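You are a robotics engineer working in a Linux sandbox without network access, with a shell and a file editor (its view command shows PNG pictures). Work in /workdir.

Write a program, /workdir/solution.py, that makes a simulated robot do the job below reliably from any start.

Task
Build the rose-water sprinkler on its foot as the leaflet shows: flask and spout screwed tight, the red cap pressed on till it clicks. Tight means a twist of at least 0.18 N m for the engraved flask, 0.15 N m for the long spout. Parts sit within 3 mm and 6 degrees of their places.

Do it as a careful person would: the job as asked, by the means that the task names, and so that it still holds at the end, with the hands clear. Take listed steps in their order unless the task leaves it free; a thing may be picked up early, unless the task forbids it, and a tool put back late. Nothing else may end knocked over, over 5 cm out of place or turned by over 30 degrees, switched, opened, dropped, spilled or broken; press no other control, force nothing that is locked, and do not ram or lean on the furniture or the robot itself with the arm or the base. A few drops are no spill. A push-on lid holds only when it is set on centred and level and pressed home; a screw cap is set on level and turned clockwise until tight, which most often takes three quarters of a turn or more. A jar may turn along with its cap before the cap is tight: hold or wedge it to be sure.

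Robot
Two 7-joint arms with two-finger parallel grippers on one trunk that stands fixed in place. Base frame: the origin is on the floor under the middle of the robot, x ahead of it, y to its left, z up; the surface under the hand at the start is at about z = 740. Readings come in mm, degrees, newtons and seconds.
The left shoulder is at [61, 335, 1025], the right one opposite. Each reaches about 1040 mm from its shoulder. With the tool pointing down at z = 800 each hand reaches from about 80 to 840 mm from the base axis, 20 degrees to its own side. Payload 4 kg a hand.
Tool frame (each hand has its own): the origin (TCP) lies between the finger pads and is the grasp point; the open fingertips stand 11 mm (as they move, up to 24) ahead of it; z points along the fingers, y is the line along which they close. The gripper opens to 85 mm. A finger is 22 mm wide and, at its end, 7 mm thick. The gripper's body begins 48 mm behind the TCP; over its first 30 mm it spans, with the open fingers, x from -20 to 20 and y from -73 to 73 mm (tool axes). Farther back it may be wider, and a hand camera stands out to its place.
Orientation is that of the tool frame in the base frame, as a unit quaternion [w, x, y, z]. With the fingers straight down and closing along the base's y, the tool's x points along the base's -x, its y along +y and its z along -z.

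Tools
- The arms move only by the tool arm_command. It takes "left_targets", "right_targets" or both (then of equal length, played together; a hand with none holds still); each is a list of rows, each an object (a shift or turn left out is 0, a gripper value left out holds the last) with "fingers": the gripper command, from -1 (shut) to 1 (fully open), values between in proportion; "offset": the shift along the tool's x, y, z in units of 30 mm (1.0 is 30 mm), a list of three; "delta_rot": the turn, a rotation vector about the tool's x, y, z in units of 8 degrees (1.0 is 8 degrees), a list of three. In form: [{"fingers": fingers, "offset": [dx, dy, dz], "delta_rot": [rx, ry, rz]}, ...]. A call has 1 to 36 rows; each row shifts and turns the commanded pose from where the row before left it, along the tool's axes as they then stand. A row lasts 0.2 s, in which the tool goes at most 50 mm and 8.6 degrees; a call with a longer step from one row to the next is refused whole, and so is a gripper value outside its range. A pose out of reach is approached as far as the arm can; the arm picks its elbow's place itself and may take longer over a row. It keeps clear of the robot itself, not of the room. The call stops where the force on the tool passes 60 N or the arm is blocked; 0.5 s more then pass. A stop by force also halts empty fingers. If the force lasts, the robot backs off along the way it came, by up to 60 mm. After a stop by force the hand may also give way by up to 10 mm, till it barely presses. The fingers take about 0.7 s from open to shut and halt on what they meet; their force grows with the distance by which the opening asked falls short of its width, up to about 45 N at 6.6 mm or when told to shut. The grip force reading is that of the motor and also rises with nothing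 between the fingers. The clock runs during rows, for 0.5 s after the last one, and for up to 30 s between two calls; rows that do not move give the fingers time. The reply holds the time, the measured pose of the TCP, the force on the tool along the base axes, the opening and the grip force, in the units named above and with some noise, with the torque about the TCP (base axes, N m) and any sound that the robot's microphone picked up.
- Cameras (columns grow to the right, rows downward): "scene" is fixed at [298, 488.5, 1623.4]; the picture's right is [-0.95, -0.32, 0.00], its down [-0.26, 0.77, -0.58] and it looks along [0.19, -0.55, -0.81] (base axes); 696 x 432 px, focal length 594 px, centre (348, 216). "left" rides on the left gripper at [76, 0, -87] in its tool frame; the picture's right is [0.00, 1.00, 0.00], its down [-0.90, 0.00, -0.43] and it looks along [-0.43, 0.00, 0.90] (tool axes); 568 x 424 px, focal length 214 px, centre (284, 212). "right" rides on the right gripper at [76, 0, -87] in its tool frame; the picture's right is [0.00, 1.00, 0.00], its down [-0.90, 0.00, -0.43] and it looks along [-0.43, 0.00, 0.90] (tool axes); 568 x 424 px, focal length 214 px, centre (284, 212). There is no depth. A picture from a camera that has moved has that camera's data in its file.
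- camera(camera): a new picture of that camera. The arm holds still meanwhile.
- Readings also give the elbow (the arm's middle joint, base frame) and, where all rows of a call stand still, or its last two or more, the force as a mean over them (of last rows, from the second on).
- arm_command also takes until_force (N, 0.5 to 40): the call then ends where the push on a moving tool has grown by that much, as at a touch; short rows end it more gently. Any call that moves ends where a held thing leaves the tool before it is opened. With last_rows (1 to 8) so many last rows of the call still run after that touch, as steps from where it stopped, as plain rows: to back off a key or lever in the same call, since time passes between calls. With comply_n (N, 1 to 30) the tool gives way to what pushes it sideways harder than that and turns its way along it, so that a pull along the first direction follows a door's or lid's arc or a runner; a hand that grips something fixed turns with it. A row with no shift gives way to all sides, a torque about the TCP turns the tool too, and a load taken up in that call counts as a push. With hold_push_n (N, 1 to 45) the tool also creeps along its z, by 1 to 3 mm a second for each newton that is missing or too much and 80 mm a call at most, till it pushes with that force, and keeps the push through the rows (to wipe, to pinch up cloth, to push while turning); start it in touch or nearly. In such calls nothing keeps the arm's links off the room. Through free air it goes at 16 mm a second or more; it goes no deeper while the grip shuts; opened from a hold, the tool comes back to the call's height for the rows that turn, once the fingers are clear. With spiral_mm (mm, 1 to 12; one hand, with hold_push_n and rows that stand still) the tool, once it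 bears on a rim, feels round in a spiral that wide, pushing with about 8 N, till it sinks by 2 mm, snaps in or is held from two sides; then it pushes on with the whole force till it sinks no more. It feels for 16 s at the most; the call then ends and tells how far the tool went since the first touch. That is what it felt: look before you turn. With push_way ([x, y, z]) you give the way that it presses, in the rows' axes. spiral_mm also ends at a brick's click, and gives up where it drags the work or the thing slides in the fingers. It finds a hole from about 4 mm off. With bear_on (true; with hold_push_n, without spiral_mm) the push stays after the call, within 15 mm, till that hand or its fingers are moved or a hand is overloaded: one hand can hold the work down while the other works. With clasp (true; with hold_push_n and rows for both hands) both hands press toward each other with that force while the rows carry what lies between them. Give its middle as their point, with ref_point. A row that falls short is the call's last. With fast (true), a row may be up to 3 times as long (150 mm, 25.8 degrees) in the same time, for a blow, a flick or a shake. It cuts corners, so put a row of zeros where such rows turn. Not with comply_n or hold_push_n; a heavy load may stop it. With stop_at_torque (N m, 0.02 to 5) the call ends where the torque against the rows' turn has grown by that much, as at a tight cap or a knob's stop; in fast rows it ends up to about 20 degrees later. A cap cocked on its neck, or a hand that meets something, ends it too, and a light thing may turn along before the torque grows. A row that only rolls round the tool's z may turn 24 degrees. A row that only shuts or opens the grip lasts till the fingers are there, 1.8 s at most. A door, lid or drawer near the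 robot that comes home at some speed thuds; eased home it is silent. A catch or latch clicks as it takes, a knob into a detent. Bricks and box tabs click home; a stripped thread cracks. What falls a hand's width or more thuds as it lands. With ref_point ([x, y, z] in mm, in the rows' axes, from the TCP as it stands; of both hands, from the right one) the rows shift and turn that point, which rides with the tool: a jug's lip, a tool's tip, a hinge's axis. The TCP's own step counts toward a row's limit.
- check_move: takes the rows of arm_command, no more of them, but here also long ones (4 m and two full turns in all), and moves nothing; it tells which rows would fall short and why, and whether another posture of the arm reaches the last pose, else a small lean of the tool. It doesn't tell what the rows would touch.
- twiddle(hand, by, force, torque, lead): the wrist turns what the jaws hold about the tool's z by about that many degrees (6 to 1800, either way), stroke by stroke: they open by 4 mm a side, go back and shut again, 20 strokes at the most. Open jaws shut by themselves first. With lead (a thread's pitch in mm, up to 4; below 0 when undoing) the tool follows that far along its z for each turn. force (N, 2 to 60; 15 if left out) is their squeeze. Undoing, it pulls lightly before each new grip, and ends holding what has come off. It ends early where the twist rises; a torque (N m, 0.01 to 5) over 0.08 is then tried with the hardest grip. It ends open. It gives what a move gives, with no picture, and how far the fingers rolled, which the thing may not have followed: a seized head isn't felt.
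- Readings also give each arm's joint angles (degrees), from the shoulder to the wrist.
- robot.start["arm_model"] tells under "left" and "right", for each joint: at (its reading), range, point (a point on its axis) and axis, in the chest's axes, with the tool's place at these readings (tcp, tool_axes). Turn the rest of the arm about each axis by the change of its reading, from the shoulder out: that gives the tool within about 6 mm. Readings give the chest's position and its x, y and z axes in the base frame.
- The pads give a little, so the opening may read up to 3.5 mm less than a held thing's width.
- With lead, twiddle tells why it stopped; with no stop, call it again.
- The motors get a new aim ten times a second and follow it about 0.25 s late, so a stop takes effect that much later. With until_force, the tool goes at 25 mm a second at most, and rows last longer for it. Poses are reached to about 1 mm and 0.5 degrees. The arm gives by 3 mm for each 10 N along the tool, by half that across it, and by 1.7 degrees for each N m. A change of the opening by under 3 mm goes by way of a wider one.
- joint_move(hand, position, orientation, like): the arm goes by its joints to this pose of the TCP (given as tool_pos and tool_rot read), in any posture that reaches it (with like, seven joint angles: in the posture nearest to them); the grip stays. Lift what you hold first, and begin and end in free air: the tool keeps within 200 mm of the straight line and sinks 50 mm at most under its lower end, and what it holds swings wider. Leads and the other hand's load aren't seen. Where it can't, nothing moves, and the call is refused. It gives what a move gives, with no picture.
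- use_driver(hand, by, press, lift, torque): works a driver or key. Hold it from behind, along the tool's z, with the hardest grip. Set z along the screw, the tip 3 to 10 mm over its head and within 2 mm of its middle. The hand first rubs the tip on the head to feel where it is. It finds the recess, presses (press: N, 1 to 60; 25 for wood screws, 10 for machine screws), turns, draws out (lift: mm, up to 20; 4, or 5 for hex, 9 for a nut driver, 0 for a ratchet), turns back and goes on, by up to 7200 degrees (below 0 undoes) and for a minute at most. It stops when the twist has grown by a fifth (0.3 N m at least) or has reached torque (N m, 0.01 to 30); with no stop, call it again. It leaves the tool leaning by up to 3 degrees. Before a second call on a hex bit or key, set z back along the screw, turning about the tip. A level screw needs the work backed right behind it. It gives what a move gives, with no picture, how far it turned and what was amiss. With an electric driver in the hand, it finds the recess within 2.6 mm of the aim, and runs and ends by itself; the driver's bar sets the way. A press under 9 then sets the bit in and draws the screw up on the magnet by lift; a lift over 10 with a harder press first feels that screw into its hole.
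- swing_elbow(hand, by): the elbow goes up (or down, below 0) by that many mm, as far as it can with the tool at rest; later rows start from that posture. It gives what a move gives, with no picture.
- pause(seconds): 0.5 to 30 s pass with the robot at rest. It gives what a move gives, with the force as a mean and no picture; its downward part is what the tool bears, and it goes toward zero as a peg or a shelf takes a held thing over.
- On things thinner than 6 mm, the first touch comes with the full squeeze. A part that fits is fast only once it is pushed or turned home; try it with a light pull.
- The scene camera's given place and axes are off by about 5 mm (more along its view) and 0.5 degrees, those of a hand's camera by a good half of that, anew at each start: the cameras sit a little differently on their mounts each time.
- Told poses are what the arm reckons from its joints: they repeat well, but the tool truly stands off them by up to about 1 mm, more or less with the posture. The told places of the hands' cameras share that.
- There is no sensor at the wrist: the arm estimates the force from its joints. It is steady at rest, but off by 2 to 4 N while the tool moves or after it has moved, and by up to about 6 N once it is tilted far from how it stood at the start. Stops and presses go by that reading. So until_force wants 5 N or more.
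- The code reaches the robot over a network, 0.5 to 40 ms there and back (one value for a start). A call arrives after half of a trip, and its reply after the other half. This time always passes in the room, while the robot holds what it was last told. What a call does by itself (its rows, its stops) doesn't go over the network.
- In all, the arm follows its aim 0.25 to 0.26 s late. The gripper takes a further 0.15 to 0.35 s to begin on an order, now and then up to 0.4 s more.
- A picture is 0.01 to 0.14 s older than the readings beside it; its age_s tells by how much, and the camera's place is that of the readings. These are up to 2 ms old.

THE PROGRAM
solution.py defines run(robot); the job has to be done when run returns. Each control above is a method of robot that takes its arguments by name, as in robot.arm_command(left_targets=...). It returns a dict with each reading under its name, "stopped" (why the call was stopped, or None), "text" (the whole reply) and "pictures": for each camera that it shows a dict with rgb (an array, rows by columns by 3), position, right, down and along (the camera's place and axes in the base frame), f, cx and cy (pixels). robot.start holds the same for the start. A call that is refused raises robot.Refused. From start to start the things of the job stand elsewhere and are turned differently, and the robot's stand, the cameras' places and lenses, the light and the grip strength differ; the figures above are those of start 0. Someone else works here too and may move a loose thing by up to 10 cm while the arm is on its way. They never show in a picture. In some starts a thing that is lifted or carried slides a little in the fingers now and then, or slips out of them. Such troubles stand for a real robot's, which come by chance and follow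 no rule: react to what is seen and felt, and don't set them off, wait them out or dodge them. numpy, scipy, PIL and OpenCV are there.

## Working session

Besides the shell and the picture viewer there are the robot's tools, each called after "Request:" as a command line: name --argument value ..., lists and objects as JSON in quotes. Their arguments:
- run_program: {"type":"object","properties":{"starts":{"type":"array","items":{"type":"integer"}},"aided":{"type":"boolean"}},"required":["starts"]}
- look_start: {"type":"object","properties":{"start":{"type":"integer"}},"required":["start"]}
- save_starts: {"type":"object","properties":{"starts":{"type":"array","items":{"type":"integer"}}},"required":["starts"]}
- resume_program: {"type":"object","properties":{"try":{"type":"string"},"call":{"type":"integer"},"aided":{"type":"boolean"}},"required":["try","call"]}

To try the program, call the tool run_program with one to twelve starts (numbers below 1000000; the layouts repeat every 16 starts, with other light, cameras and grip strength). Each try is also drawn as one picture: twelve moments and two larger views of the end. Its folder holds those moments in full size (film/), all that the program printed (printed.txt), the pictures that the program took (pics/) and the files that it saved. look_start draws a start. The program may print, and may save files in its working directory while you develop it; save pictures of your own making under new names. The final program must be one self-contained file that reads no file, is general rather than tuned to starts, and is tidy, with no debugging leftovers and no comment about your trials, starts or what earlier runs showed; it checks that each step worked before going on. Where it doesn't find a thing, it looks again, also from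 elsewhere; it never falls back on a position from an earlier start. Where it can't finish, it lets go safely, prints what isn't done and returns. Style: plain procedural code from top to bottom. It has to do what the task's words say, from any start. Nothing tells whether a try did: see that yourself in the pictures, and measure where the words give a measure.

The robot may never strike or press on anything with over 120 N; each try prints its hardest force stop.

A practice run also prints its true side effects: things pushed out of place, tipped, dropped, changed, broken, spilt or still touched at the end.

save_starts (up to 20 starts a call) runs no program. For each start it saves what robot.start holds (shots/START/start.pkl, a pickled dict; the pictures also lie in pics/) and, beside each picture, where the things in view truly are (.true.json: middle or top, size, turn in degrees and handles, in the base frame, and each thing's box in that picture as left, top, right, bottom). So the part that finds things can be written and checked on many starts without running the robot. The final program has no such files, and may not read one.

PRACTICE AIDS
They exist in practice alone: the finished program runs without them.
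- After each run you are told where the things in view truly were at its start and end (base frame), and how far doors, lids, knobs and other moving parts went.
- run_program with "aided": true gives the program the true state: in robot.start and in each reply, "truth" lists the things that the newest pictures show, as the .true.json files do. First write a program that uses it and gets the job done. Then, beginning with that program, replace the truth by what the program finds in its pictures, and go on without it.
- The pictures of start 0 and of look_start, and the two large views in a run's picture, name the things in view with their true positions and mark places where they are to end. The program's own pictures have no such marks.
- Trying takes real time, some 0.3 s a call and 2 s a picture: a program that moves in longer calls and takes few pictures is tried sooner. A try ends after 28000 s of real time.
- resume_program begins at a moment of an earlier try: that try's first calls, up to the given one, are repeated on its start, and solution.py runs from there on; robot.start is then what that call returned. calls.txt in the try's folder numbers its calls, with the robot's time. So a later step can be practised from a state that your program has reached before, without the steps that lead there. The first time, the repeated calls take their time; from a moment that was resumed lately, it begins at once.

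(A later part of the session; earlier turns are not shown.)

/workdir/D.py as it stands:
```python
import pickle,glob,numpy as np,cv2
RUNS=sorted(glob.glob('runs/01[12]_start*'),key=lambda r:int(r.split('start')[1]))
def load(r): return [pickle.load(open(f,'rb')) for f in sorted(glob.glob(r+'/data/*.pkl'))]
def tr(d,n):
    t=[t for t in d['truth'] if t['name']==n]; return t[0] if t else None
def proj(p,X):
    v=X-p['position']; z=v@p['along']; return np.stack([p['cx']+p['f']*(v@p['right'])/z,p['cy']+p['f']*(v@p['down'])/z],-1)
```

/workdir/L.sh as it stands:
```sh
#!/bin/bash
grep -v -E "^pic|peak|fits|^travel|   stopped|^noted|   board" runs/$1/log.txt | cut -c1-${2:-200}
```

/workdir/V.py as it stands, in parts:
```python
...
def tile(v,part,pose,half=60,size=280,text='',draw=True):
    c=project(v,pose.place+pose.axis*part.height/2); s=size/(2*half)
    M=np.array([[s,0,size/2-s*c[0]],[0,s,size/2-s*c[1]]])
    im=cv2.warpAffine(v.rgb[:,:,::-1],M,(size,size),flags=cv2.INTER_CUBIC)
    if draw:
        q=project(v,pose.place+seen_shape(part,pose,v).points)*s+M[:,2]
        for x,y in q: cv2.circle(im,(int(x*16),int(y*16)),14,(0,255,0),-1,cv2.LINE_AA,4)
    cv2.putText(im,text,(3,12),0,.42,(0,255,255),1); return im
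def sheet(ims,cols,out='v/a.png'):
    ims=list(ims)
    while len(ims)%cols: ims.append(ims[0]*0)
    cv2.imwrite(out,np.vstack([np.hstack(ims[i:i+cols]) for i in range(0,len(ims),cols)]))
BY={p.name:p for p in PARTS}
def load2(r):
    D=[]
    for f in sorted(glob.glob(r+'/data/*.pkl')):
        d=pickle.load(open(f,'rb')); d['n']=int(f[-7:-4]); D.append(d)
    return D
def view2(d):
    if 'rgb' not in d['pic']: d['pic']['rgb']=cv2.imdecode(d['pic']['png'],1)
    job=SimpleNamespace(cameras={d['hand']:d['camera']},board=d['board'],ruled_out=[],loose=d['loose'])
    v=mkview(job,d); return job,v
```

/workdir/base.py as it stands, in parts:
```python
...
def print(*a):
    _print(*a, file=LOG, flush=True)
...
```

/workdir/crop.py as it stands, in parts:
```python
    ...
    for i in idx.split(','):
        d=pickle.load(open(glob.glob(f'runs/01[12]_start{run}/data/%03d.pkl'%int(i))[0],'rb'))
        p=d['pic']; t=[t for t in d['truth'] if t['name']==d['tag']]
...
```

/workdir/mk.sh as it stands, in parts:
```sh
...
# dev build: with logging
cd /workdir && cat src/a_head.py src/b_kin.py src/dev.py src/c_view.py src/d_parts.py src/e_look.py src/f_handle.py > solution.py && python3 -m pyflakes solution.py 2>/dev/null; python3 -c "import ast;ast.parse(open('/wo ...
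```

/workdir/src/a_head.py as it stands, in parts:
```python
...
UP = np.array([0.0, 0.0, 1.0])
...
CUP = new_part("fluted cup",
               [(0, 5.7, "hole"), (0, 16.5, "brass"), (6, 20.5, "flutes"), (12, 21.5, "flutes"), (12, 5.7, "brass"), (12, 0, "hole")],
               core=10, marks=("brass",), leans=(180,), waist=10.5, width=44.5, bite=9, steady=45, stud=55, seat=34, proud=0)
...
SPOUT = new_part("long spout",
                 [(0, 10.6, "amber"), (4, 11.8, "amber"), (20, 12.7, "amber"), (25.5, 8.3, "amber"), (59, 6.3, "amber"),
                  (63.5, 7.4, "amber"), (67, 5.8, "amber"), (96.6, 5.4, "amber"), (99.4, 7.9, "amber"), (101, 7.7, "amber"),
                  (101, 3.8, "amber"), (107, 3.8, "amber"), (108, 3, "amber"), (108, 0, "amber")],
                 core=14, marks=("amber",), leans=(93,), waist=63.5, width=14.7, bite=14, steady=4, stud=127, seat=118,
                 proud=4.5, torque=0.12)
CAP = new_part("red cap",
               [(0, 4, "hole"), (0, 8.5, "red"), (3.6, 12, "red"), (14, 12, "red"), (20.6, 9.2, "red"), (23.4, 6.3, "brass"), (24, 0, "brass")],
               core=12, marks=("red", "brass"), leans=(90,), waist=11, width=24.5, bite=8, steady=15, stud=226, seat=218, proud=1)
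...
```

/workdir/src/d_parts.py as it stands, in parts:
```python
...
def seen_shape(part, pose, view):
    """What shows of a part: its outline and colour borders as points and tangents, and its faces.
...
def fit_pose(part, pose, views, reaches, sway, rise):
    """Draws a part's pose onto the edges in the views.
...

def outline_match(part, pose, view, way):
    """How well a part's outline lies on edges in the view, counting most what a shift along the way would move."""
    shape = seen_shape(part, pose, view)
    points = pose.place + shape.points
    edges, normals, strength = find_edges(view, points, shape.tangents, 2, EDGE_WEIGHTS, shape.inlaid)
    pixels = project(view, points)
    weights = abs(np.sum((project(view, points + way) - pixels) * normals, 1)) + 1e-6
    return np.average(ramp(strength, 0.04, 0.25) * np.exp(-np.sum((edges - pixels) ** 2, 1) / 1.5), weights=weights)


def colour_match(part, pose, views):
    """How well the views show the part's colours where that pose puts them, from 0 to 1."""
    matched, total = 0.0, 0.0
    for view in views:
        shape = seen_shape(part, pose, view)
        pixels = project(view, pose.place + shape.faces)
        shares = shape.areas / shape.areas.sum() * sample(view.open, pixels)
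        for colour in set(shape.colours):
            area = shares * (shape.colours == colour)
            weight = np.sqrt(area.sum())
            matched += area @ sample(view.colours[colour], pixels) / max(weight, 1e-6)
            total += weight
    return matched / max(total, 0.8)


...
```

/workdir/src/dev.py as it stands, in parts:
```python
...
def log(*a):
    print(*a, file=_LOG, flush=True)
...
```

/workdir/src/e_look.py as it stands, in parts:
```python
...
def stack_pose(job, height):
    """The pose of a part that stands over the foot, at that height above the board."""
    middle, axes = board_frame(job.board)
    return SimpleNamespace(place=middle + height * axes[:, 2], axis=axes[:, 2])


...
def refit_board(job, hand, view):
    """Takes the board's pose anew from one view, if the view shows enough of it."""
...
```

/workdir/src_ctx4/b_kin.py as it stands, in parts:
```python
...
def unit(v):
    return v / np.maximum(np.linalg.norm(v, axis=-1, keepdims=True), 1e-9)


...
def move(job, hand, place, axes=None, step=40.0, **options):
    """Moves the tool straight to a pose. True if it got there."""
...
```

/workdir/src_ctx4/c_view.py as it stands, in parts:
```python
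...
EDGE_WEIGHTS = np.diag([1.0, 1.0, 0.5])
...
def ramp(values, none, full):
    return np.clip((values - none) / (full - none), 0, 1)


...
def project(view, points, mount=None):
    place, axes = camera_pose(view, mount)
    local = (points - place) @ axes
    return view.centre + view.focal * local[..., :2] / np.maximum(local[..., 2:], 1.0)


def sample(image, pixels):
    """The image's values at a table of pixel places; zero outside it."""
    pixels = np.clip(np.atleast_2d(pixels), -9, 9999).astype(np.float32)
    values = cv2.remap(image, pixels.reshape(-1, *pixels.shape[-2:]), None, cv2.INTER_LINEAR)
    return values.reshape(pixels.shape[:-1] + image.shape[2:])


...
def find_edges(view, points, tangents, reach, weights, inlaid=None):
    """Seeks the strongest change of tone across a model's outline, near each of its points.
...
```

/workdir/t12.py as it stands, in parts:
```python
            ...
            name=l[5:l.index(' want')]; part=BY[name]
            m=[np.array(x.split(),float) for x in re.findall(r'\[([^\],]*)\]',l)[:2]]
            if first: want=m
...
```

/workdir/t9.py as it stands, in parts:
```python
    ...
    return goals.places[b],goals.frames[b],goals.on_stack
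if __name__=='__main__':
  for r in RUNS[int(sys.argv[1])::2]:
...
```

```bash
cd /workdir && cat > stats.sh <<'EOF'
#!/bin/bash
for r in runs/$1_start*; do
 echo "== ${r#*start}: $(tail -1 $r/printed.txt | cut -c1-30) | lowered $(grep '^lowered' $r/log.txt | sed -E 's/lowered [a-z]+ ([a-z]+) .*above rest ([-0-9.]+).*/\1:\2/' | tr '\n' ' ') | lost $(grep -c '^LOST' $r/log.txt) ref $(grep -c '^refused' $r/log.txt) noway $(grep -c '^no way' $r/log.txt) miss $(grep -c '^missed' $r/log.txt) | turned $(grep -E '^   turned [a-z]' $r/log.txt | awk '{print $4}' | tr '\n' ' ') | grip $(grep -m1 '^gripped' $r/log.txt | awk '{print $5}') | minstack $(grep '^on stack' $r/log.txt | sed -E 's/.*merit ([0-9.]+).*/\1/' | sort | head -2 | tr '\n' ' ')"
done
EOF
chmod +x stats.sh; ./stats.sh 016; for r in runs/016_*; do grep -E "^   turned" $r/log.txt | sed -E "s/.*'yaw', ([-0-9.]+), 'tilt', [0-9]+, 'flask yaw', ([-0-9.]+).*/\1 \2/" | tr '\n' '|'; grep -E "^   stroke" $r/log.txt | cut -c1-90; done
```

```text
== 48: The sprinkler is built. | lowered cup:-0.0 flask:-0.1 ring:0.0 spout:-0.6 cap:4.3 cap:5.5 cap:-0.9  | lost 0 ref 0 noway 0 miss 0 | turned 1089.0 1093.0  | grip 22.6 | minstack 0.31 0.39 
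== 49: Not fitted: fluted cup, engrav | lowered cup:15.2 cup:-4.6  | lost 1 ref 0 noway 0 miss 0 | turned  | grip 32.0 | minstack 0.10 0.10 
== 51: The sprinkler is built. | lowered cup:0.5 flask:-0.2 ring:-1.0 spout:-1.7 cap:-0.1  | lost 0 ref 0 noway 0 miss 0 | turned 1099.0 1074.0  | grip 42.6 | minstack 0.41 0.46 
== 52: The sprinkler is built. | lowered cup:0.4 flask:0.6 ring:0.0 spout:0.4 cap:5.4 cap:5.8 cap:5.4 cap:-0.3  | lost 0 ref 0 noway 0 miss 1 | turned 1083.0 1081.0  | grip 37.6 | minstack 0.40 0.42 
== 53: The sprinkler is built. | lowered cup:-0.3 flask:0.9 ring:-0.2 spout:-1.5 cap:-0.1  | lost 0 ref 0 noway 0 miss 0 | turned 1090.0 1086.0  | grip 32.7 | minstack 0.36 0.37 
== 54: The sprinkler is built. | lowered cup:0.2 flask:0.3 ring:-0.5 spout:0.1 cap:1.1  | lost 0 ref 0 noway 0 miss 1 | turned 1101.0 1093.0  | grip 31.4 | minstack 0.33 0.40 
== 55: Not fitted: engraved flask, bl | lowered cup:-0.4  | lost 2 ref 3 noway 0 miss 0 | turned  | grip 38.9 | minstack 0.00 0.00 
== 59: Not fitted: red cap | lowered cup:0.1 flask:0.2 ring:0.0 spout:0.2  | lost 2 ref 18 noway 0 miss 1 | turned 1073.0 1097.0  | grip 24.3 | minstack 0.41 0.41 
== 60: The sprinkler is built. | lowered cup:-0.2 flask:0.8 ring:-1.8 spout:-0.5 cap:0.2  | lost 0 ref 0 noway 0 miss 0 | turned 1095.0 1083.0  | grip 19.5 | minstack 0.39 0.43 
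== 61: The sprinkler is built. | lowered cup:0.2 flask:0.3 ring:-0.5 spout:-0.2 cap:0.7  | lost 0 ref 0 noway 0 miss 1 | turned 1074.0 1090.0  | grip 37.5 | minstack 0.35 0.35 
== 62: The sprinkler is built. | lowered cup:0.1 flask:-0.1 ring:-0.5 spout:-0.5 cap:0.3  | lost 0 ref 0 noway 0 miss 0 | turned 1073.0 1072.0  | grip 40.8 | minstack 0.35 0.39 
== 63: The sprinkler is built. | lowered cup:1.1 flask:-1.0 ring:-0.2 spout:10.7 spout:11.3 spout:-6.1 cap:-0.1  | lost 0 ref 0 noway 0 miss 1 | turned 1082.0 1085.0  | grip 22.3 | minstack 0.33 0.42 
-138.0 -138.0|-83.0 -140.0|-91.0 -141.0|   stroke [0.28, 0.21, -0.18] [0.3, 0.5, 0.1] 
163.0 163.0|-83.0 162.0|-95.0 160.0|   stroke [0.7, 0.1, 0.34] [4.3, 0.0, 0.4] 
0.0 0.0|-89.0 -2.0|-96.0 -2.0|   stroke [-0.34, 0.42, 0.52] [3.4, 2.2, 1.4] stopped in row 4 (right hand): the torque gr
118.0 118.0|-84.0 118.0|-93.0 115.0|   stroke [0.29, 0.03, 0.39] [3.0, 1.4, -0.3] 
45.0 45.0|-82.0 45.0|-94.0 42.0|   stroke [-0.28, 0.12, -0.06] [2.3, 2.5, 0.8] 
-18.0 -18.0|-89.0 -20.0|-97.0 -20.0|   stroke [0.32, 0.03, 0.2] [1.6, 2.7, 0.7] 
165.0 165.0|-84.0 162.0|-88.0 162.0|   stroke [-0.07, 0.47, 0.17] [3.3, 2.3, 1.4] 
-148.0 -148.0|-84.0 -148.0|-99.0 -151.0|   stroke [0.29, 0.24, 0.29] [2.1, 0.7, -0.5] 
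98.0 98.0|-81.0 98.0|-91.0 96.0|   stroke [0.12, 0.17, 0.17] [2.4, -0.1, -0.7] stopped in row 4 (right hand): the torque g
52.0 52.0|-76.0 51.0|-85.0 50.0|   stroke [0.4, -0.27, 0.05] [-1.4, -4.8, 1.0] 
```

```bash
cd /workdir && ./L.sh 016_start63 150 | sed -n '/===== long/,/on stack/p' | grep -v ^plan; for s in 48 52; do ./L.sh 016_start$s 150 | sed -n '/===== red/,$p' | grep -E "^hold|stud|lowered" | tail -13| cut -c1-130; done; grep -h "^on stack" runs/016_*/log.txt | grep -v "tilt 180\|tilt 101" | awk '{print $4, $(NF-7)}' | sort | awk '{a[$1]=a[$1]" "$2} END{for(k in a)print k,a[k]}'
cat > t15.py <<'EOF'
exec(open('V.py').read())
log=lambda *a:None
ims=[]
for r,ns in (('49',None),('51',None),('60',None)):
    D={d['n']:d for d in load2('runs/016_start'+r)}; k=0
    for n,d in D.items():
        t=tr(d,'fluted cup')
        if not t or n<15 or d['camera'] is None: continue
        job,v=view2(d); c=np.array(t['centre']); dist=np.linalg.norm(v.place-c)
        if dist>260 or d['built']>2: continue
        ax=UP if t['tilt']<90 else -UP
        pose=SimpleNamespace(place=c-6*ax,axis=ax)
        ims.append(tile(v,CUP,pose,36*214/dist,250,'%s %d tilt %d'%(r,n,t['tilt']),draw=False)); k+=1
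        if k>=(12 if r=='49' else 3): break
sheet(ims,6)
EOF
OMP_NUM_THREADS=1 python3 t15.py
```

```text
===== long spout 364.9
close long spout 2 mid [ 615.8 -119.4  806. ] tilt 0 az 0 merit 0.48 TRUE [615.0, -120.0, 806.0] tilt 0
gripped long spout 14.4 23.2 pitch 0 385.8
hold long spout shift -0.8 match 0.44 now [-0.8 -0.  73.8] [  0.    0.  -57.3] true err [-0.   0.4 -0.3] tilt 0 w 14.4
hold long spout shift 0.0 match 0.49 now [-0.8 -0.  73.8] [  0.    0.  -57.3] true err [ 0.1  0.4 10.5] tilt 0 w 14.0
   stud [0.3 0.2 0. ] 0.37
lowered long spout [0. 0.] above rest 10.7 [-0.6, -1.1, -0.3] False True
hold long spout shift -0.4 match 0.47 now [-0.8 -0.  73.4] [  0.    0.  -57.3] true err [ 0.2  0.2 11.3] tilt 0 w 14.0
   stud [0.3 0.3 0. ] 0.39
lowered long spout [1.6 0. ] above rest 11.3 [-1.3, -0.2, 0.0] False True
hold long spout shift 0.4 match 0.48 now [-0.8  0.  73.8] [  0.    0.  -57.3] true err [-0.3  0.  10.3] tilt 1 w 14.0
   stud [ 0.2  0.5 -0. ] 0.41
lowered long spout [-1.6  0. ] above rest -6.1 [0.6, 0.0, -1.4] False True
on stack long spout miss 1.0 mid [565.7  30.1 928.5] tilt 1 az -6 merit 0.33 TRUE [565.0, 30.0, 928.0] tilt 0
hold red cap shift -0.8 match 0.62 now [-0.8 -0.  26.9] [  0.    0.  -57.3] true err [ 1.6 -0.1 -0.7] tilt 2 w 24.8
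hold red cap shift 0.0 match 0.59 now [-0.8 -0.  26.9] [  0.    0.  -57.3] true err [ 1.  -0.2 -1.3] tilt 2 w 24.8
   stud [ 0.6 -0.1  0. ] 0.52
lowered red cap [0. 0.] above rest 4.3 [0.5, -0.5, -0.7] False True
hold red cap shift 0.0 match 0.51 now [-0.8 -0.  26.9] [  0.    0.  -57.3] true err [ 0.7 -0.1 -1.2] tilt 1 w 24.8
   stud [0.9 0.1 0. ] 0.47
lowered red cap [1.6 0. ] above rest 5.5 [1.4, -0.2, 0.0] False True
hold red cap shift 0.0 match 0.57 now [-0.8 -0.  26.9] [  0.    0.  -57.3] true err [ 1.3  0.4 -0.9] tilt 1 w 24.4
   stud [ 0.8 -0.2  0. ] 0.53
lowered red cap [-1.6  0. ] above rest -0.9 [0.8, -0.8, 1.3] False True
hold red cap shift -0.4 match 0.56 now [-0.4  0.  26.9] [  0.    0.  -57.3] true err [ 0.6 -0.5 -0.5] tilt 1 w 24.7
hold red cap shift -0.4 match 0.54 now [-0.4 -0.  26.5] [  0.    0.  -57.3] true err [ 0.1 -0.4 -0.2] tilt 1 w 24.7
   stud [ 1.1 -1.1  0. ] 0.48
lowered red cap [0. 0.] above rest 5.4 [-0.4, 2.9, 0.5] False True
hold red cap shift 0.4 match 0.52 now [-0.4  0.  26.9] [  0.    0.  -57.3] true err [-0.2 -0.6 -0.5] tilt 1 w 24.7
   stud [ 1.1 -0.8  0. ] 0.49
lowered red cap [1.6 0. ] above rest 5.8 [-0.9, 2.3, 3.2] False True
hold red cap shift -0.4 match 0.50 now [-0.4 -0.  26.5] [  0.    0.  -57.3] true err [ 0.4 -0.5 -0.6] tilt 1 w 24.7
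   stud [ 1.1 -0.5  0. ] 0.46
lowered red cap [-1.6  0. ] above rest 5.4 [-0.8, 2.5, 0.5] False True
hold red cap shift 0.4 match 0.51 now [-0.4 -0.  26.9] [  0.    0.  -57.3] true err [ 0.7 -0.8 -0.7] tilt 1 w 24.7
   stud [ 1.7 -0.5  0. ] 0.49
lowered red cap [0.  1.6] above rest -0.3 [0.6, 2.6, 2.3] False True
cap  merit merit merit merit merit merit merit merit merit merit
flask  merit merit merit merit merit merit merit merit merit merit merit merit merit merit merit merit merit merit merit merit
ring  merit merit merit merit merit merit merit merit merit merit
spout  merit merit merit merit merit merit merit merit merit merit merit merit merit merit merit merit merit merit merit merit
cup  merit merit merit merit merit merit merit merit merit merit merit
```

View /workdir/v/a.png

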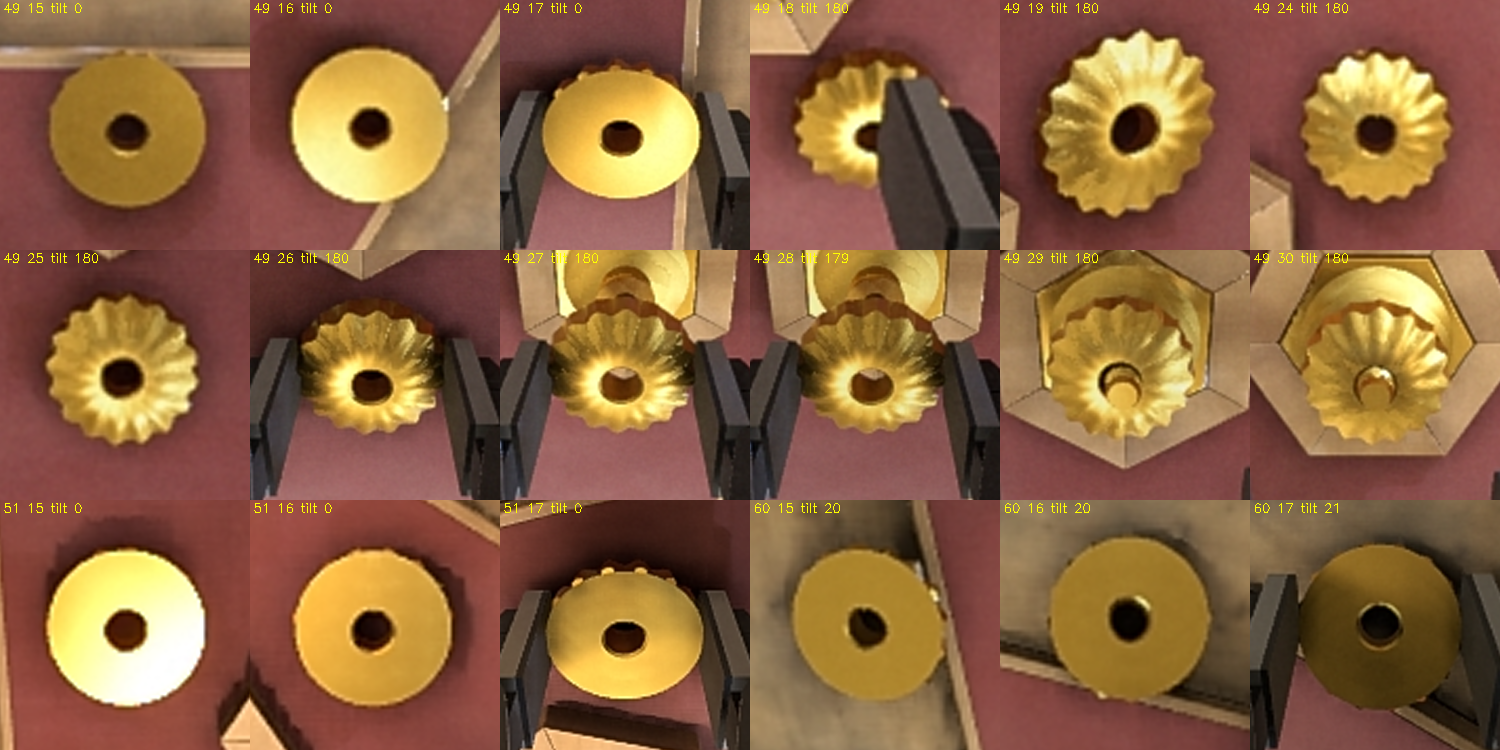

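```bash
cd /workdir && head -c 600 runs/016_start55/calls.txt; echo; awk -F'[ :]+' '1' runs/016_start55/calls.txt | grep -n -E "17[0-9]\.|18[0-9]\.|37[0-9]\.|38[0-9]\." | cut -c1-150 | head -30; grep -n -B3 "^LOST" runs/016_start55/log.txt runs/016_start59/log.txt runs/016_start49/log.txt | grep -E "travel|stopped" | cut -c1-250; grep -h "^on stack" runs/016_*/log.txt | grep -v "tilt 180\|tilt 101" | sed -E 's/on stack [a-z]+ ([a-z]+) .*merit ([0-9.]+).*/\1 \2/' | sort | awk '{a[$1]=a[$1]" "$2} END{for(k in a)print k,a[k]}'
```

```text
1 4.8 s joint_move
2 6.3 s joint_move
3 6.3 s camera
4 15.4 s joint_move
5 15.5 s camera
6 23.3 s joint_move
7 23.3 s camera
8 25.0 s joint_move
9 25.0 s camera
10 31.9 s joint_move
11 31.9 s camera
12 38.8 s joint_move
13 38.9 s camera
14 59.3 s joint_move
15 61.8 s joint_move
16 61.9 s camera
17 71.3 s joint_move
18 71.3 s camera
19 79.0 s joint_move
20 79.0 s camera
21 80.7 s joint_move
22 80.7 s camera
23 87.5 s joint_move
24 87.5 s camera
25 94.5 s joint_move
26 94.5 s camera
27 115.0 s joint_move
28 117.7 s joint_move
29 117.7 s camera
30 124.6 s joint_move
31 124.6 s camera
32 130.2 s a
53:53 171.3 s arm_command
54:54 173.6 s joint_move
55:55 176.6 s arm_command
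56:56 178.4 s arm_command
57:57 178.4 s camera
58:58 179.4 s arm_command
59:59 181.6 s arm_command
60:60 182.5 s arm_command
61:61 186.1 s joint_move
62:62 187.2 s arm_command
63:63 188.9 s arm_command
136:136 371.9 s arm_command
137:137 373.8 s arm_command
138:138 373.8 s camera
139:139 374.8 s arm_command
140:140 377.0 s arm_command
141:141 377.8 s arm_command
142:142 385.1 s joint_move
143:143 386.8 s arm_command
144:144 388.3 s arm_command
145:145 389.8 s arm_command
runs/016_start55/log.txt-185-   stopped stopped in row 3 (right hand): the held thing left the tool; the commanded pose is now the measured one
runs/016_start55/log.txt-186-travel right [ 446.3 -283.   934.4] [ 446.3 -283.   831.5] want [-31.8  24.7 -33.7 105.2  -6.3  57.5 -76.3] got [-30.2, 25.3, -31.2, 104.3, -7.1, 57.6, -75.0] 186.1 None
runs/016_start55/log.txt-348-   stopped stopped in row 4 (right hand): the held thing left the tool; the commanded pose is now the measured one
runs/016_start55/log.txt-349-travel right [ 488.1 -212.9  992.4] [ 488.1 -212.9  829.2] want [  29.8   28.7  -30.7  118.9 -104.7  -81.    34.3] got [30.6, 29.4, -29.5, 117.8, -104.6, -80.6, 34.8] 385.1 None
runs/016_start59/log.txt-314-travel right [ 402.4 -292.1  822.1] [ 402.4 -292.1  818.1] want [-31.5  50.3 -19.7  99.7 -18.   67.3 146.3] got [-18.8, 25.2, -19.6, 133.8, 16.5, 22.7, 59.5] 536.8 stopped (right hand): the held thing left the tool; the c
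runs/016_start59/log.txt:315:LOST red cap namespace(place=array([ 345.6, -345.1,  784.1]), axis=array([0.2, 0.8, 0.6])) stopped (right hand): the held thing left the tool; the commanded pose is now the measured one stopped (right hand): the held thin
runs/016_start59/log.txt-335-travel right [ 398.  -293.4  847.9] [ 398.  -293.4  816.6] want [-54.3  62.8 -33.8 103.  -23.7  68.2 142.7] got [-57.0, 42.7, -42.1, 120.9, 6.0, 44.3, 123.2] 580.8 stopped (right hand): the held thing left the tool; the c
runs/016_start59/log.txt:336:LOST red cap namespace(place=array([ 335.2, -361.1,  792.5]), axis=array([-0.3,  0.8,  0.6])) stopped (right hand): the held thing left the tool; the commanded pose is now the measured one stopped (right hand): the held t
runs/016_start49/log.txt-134-travel left [416.2  81.4 854.8] [416.2  81.4 844.4] want [ 16.3  32.7 -27.1 104.9  19.8  47.   36.7] got [16.6, 33.6, -26.6, 104.0, 19.6, 47.2, 37.1] 137.1 stopped (left hand): the held thing left the tool; the commanded 
runs/016_start49/log.txt:135:LOST fluted cup namespace(place=array([415.9,  80.9, 831.6]), axis=array([0., 0., 1.])) stopped (left hand): the held thing left the tool; the commanded pose is now the measured one stopped (left hand): the held thing lef
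cap  0.53 0.59 0.60 0.60 0.60 0.61 0.62 0.63 0.63 0.65
flask  0.47 0.51 0.53 0.53 0.53 0.53 0.54 0.54 0.55 0.56 0.56 0.59 0.59 0.62 0.62 0.63 0.64 0.65 0.66 0.67
ring  0.35 0.40 0.48 0.53 0.54 0.54 0.56 0.58 0.58 0.59
spout  0.31 0.33 0.33 0.35 0.35 0.37 0.38 0.39 0.39 0.39 0.40 0.40 0.41 0.41 0.41 0.42 0.42 0.43 0.46 0.47
cup  0.36 0.44 0.47 0.47 0.48 0.49 0.50 0.52 0.57 0.59 0.69
```

```bash
cd /workdir && cat > t16.py <<'EOF'
exec(open('V.py').read())
log=lambda *a:None
import re
def holds(pattern,only=None):
    for r in sorted(glob.glob(pattern)):
        n=None
        for l in open(r+'/log.txt'):
            if l.startswith('pic'): n=int(l.split()[1])
            if l.startswith('gripped'): first=True
            if l.startswith('hold'):
                name=l[5:l.index(' shift')]; part=BY[name]
                m=[np.array(x.split(),float) for x in re.findall(r'\[([^\],]*)\]',l)[:3]]
                if first: ref=m; nref=n
                if (only is None or part is only) and not first:
                    ld=lambda k:pickle.load(open(r+'/data/%03d.pkl'%k,'rb'))
                    true=m[0]+m[2]-ref[0]-ref[2] if len(m)>2 else None
                    yield r,part,ld(nref),ld(n),ref[0],unit(ref[1]),true
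                first=False
if __name__=='__main__':
  ims=[]
  for r,part,d0,d,place,axis,true in holds('runs/016_*',SPOUT):
    if r[-2:] not in ('63','48','60'): continue
    for dd in (d0,d):
        job,v=view2(dd); p,R=dd['pose']
        pose=SimpleNamespace(place=p+R@place,axis=R@axis)
        c=project(v,pose.place+pose.axis*70); s=3
        M=np.array([[s,0,80-s*c[0]],[0,s,280-s*c[1]]])
        im=cv2.warpAffine(v.rgb[:,:,::-1],M,(160,620),flags=cv2.INTER_CUBIC)
        q=project(v,pose.place+seen_shape(SPOUT,pose,v).points)*s+M[:,2]
        for x,y in q: cv2.circle(im,(int(x*16),int(y*16)),12,(0,255,0),-1,cv2.LINE_AA,4)
        ims.append(im)
  sheet(ims[:8],8)
EOF
OMP_NUM_THREADS=1 python3 t16.py
```

```text
(no output)
```

View /workdir/v/a.png

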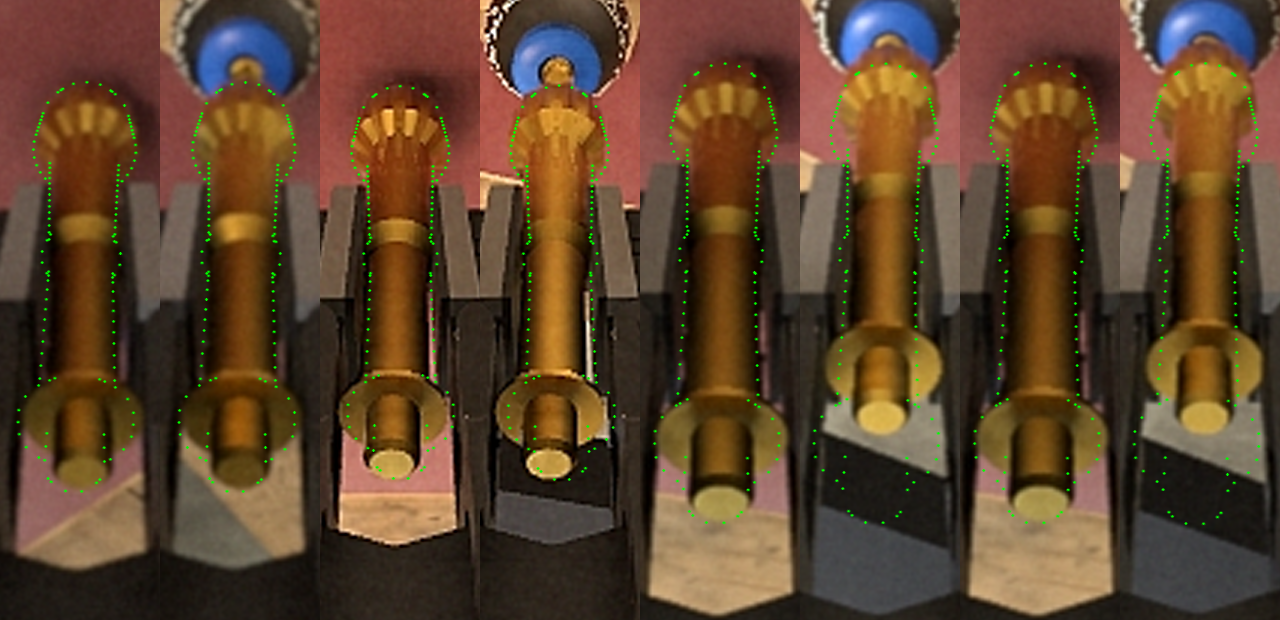

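```bash
cd /workdir && python3 - <<'EOF'
s=open('src/d_parts.py').read()
old=s[s.index('def outline_match'):s.index('def colour_match')]
new='''def outline_match(part, pose, view, way):
    """How well a part's outline lies on edges of its colours in the view, counting most what a shift along the way would move."""
    shape = seen_shape(part, pose, view)
    points = pose.place + shape.points
    edges, normals, strength = find_edges(view, points, shape.tangents, 2, EDGE_WEIGHTS, shape.inlaid)
    pixels = project(view, points)
    coloured = np.max([sample(view.colours[name], pixels + side * normals) for name in part.marks for side in (-2.5, 2.5)], axis=0)
    weights = abs(np.sum((project(view, points + way) - pixels) * normals, 1)) + 1e-6
    return np.average(coloured * ramp(strength, 0.04, 0.25) * np.exp(-np.sum((edges - pixels) ** 2, 1) / 1.5), weights=weights)


'''
open('src/d_parts.py','w').write(s.replace(old,new))
EOF
cat > t17.py <<'EOF'
exec(open('t16.py').read().split("if __name__")[0])
out={}
for r,part,d0,d,place,axis,true in holds(sys.argv[1]):
    job,v=view2(d); p,R=d['pose']; v.open[:]=1
    if true is None or p[2]<800: continue
    offs=np.arange(-6,20,.4)
    P=[SimpleNamespace(place=p+R@place-o*UP,axis=R@axis) for o in offs]
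    s=np.array([outline_match(part,q,v,-UP) for q in P]); c=np.array([colour_match(part,q,[v]) for q in P])
    m=s*c/(1+(offs/30)**2); i=m.argmax(); far=abs(offs-offs[i])>3
    out.setdefault(part.name,[]).append('%s:%.1f/%.1f(%.2f,%.2f)'%(r[-2:],offs[i],true@R.T@-UP,m[i],m[far].max()))
for k in out: print(k,' '.join(out[k]))
EOF
OMP_NUM_THREADS=1 python3 t17.py 'runs/016_*'
```

```text
fluted cup 48:-0.4/-0.1(0.68,0.13) 49:6.4/0.8(0.25,0.22) 49:6.8/1.2(0.22,0.21) 51:-0.8/-0.4(0.71,0.21) 52:-0.8/0.6(0.65,0.24) 53:0.4/-0.1(0.23,0.08) 54:0.0/-0.0(0.74,0.20) 55:0.0/-0.2(0.64,0.12) 59:0.0/-0.6(0.67,0.18) 60:0.8/-0.4(0.64,0.21) 61:0.4/-0.0(0.60,0.16) 62:-0.4/-0.0(0.68,0.21) 63:-0.8/-0.9(0.48,0.11)
engraved flask 48:0.4/0.2(0.28,0.07) 51:0.0/-0.6(0.34,0.08) 52:0.4/0.1(0.21,0.07) 53:-0.4/0.8(0.36,0.07) 54:0.0/0.2(0.44,0.09) 59:3.2/2.6(0.35,0.12) 60:-0.4/0.3(0.39,0.10) 61:-0.4/-0.4(0.35,0.07) 62:0.0/0.8(0.35,0.09) 63:0.0/-0.0(0.21,0.09)
blue ring 48:0.4/0.1(0.53,0.16) 51:0.4/0.2(0.57,0.16) 52:-0.4/0.1(0.79,0.12) 53:-0.4/-0.1(0.73,0.18) 54:-0.4/-0.2(0.52,0.12) 59:0.0/-0.1(0.68,0.13) 60:1.2/-0.1(0.83,0.20) 61:0.0/0.1(0.60,0.10) 62:0.0/0.3(0.75,0.14) 63:0.0/0.3(0.73,0.13)
long spout 48:0.4/0.2(0.40,0.23) 51:1.6/-0.2(0.33,0.27) 52:-0.4/-0.5(0.33,0.28) 53:2.4/-0.2(0.28,0.20) 54:0.8/0.4(0.55,0.25) 59:11.6/12.9(0.50,0.20) 60:0.4/0.5(0.29,0.24) 61:0.0/0.3(0.29,0.19) 62:0.4/-0.3(0.31,0.18) 63:11.6/10.8(0.32,0.13) 63:12.8/11.2(0.31,0.17) 63:11.2/10.6(0.33,0.18)
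red cap 48:0.0/-0.6(0.51,0.18) 48:0.0/-0.5(0.43,0.18) 48:0.0/-0.2(0.48,0.26) 51:-0.4/0.0(0.58,0.14) 52:0.0/-0.1(0.44,0.17) 52:0.0/0.0(0.43,0.17) 52:0.0/-0.5(0.41,0.17) 52:0.4/-0.2(0.42,0.16) 53:0.0/0.3(0.60,0.21) 54:-0.8/0.1(0.70,0.17) 60:-0.8/-0.5(0.53,0.16) 61:-0.4/0.1(0.60,0.18) 62:-0.8/0.1(0.57,0.17) 63:1.6/0.2(0.44,0.17)
```

```bash
cd /workdir && cat > t18.py <<'EOF'
exec(open('t16.py').read().split("if __name__")[0])
ims=[];E=[];last=None
for r,part,d0,d,place,axis,true in holds(sys.argv[1],CAP):
    if r==last or d['pose'][0][2]<950: continue
    last=r
    job,v=view2(d0); p,R=d0['pose']; v.open[:]=1
    pose=SimpleNamespace(place=p+R@[0,0,place[2]],axis=R@axis); way=unit(np.cross(UP,R[:,1])); offs=np.arange(-4,4,.2)
    x=offs[np.argmax([outline_match(CAP,SimpleNamespace(place=pose.place+o*way,axis=pose.axis),v,way) for o in offs])]
    pose.place=pose.place+x*way
    ims.append(tile(v,CAP,pose,32,300,r[-2:]))
    t0=(np.array(tr(d0,'red cap')['centre'])-p)@R
    job,v=view2(d); p,R=d['pose']; job.cameras[d['hand']].board=job.board; refit_board(job,d['hand'],v)
    t1=(np.array(tr(d,'red cap')['centre'])-p)@R
    g=fit_pose(SPOUT,stack_pose(job,SPOUT.seat),[v],(6,4,3,2,2),0.5,0.2); seen=g.place+108*g.axis
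    ts=np.array(tr(d,'long spout')['centre'])
    cap=((t0+t1)/2)[:2]-[x,0]; stud=((ts-seen)@R)[:2]; brd=((ts-stack_pose(job,226).place)@R)[:2]
    E.append([*cap,*stud,*(cap-stud),*(cap-brd)]); print(r[-2:],'x %.1f'%x,'cap true-seen',cap,'stud true-seen',stud,'placement',cap-stud,'by board',cap-brd)
print(np.mean(E,0),np.std(E,0))
sheet(ims[:5],5)
EOF
OMP_NUM_THREADS=1 python3 t18.py 'runs/016_*'
```

```text
48 x -0.8 cap true-seen [ 1.3  -0.18] stud true-seen [0.38 1.04] placement [ 0.92 -1.22] by board [ 0.33 -1.14]
51 x -0.6 cap true-seen [ 1.41 -0.18] stud true-seen [0.07 0.42] placement [ 1.34 -0.6 ] by board [-0.16 -1.13]
52 x -0.4 cap true-seen [ 0.34 -0.43] stud true-seen [-0.16  0.63] placement [ 0.5  -1.06] by board [-0.58  0.  ]
53 x 0.0 cap true-seen [-0.3   0.09] stud true-seen [-1.64  0.19] placement [ 1.35 -0.1 ] by board [ 0.82 -0.52]
54 x 0.0 cap true-seen [-0.56  0.06] stud true-seen [-0.53 -0.29] placement [-0.02  0.35] by board [-0.63  0.34]
60 x 1.0 cap true-seen [-0.13  0.02] stud true-seen [-0.75  0.87] placement [ 0.62 -0.85] by board [-0.6  -1.46]
61 x 0.6 cap true-seen [-0.86 -0.12] stud true-seen [-0.5   0.07] placement [-0.36 -0.19] by board [-1.05  0.2 ]
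62 x 3.8 cap true-seen [0.09 0.28] stud true-seen [-1.88  0.57] placement [ 1.96 -0.29] by board [1.47 0.17]
63 x -0.4 cap true-seen [-0.1   0.41] stud true-seen [-0.97 -0.05] placement [0.86 0.46] by board [0.54 0.53]
[ 0.13 -0.   -0.66  0.38  0.8  -0.39  0.02 -0.33] [0.73 0.24 0.7  0.42 0.68 0.56 0.78 0.7 ]
```

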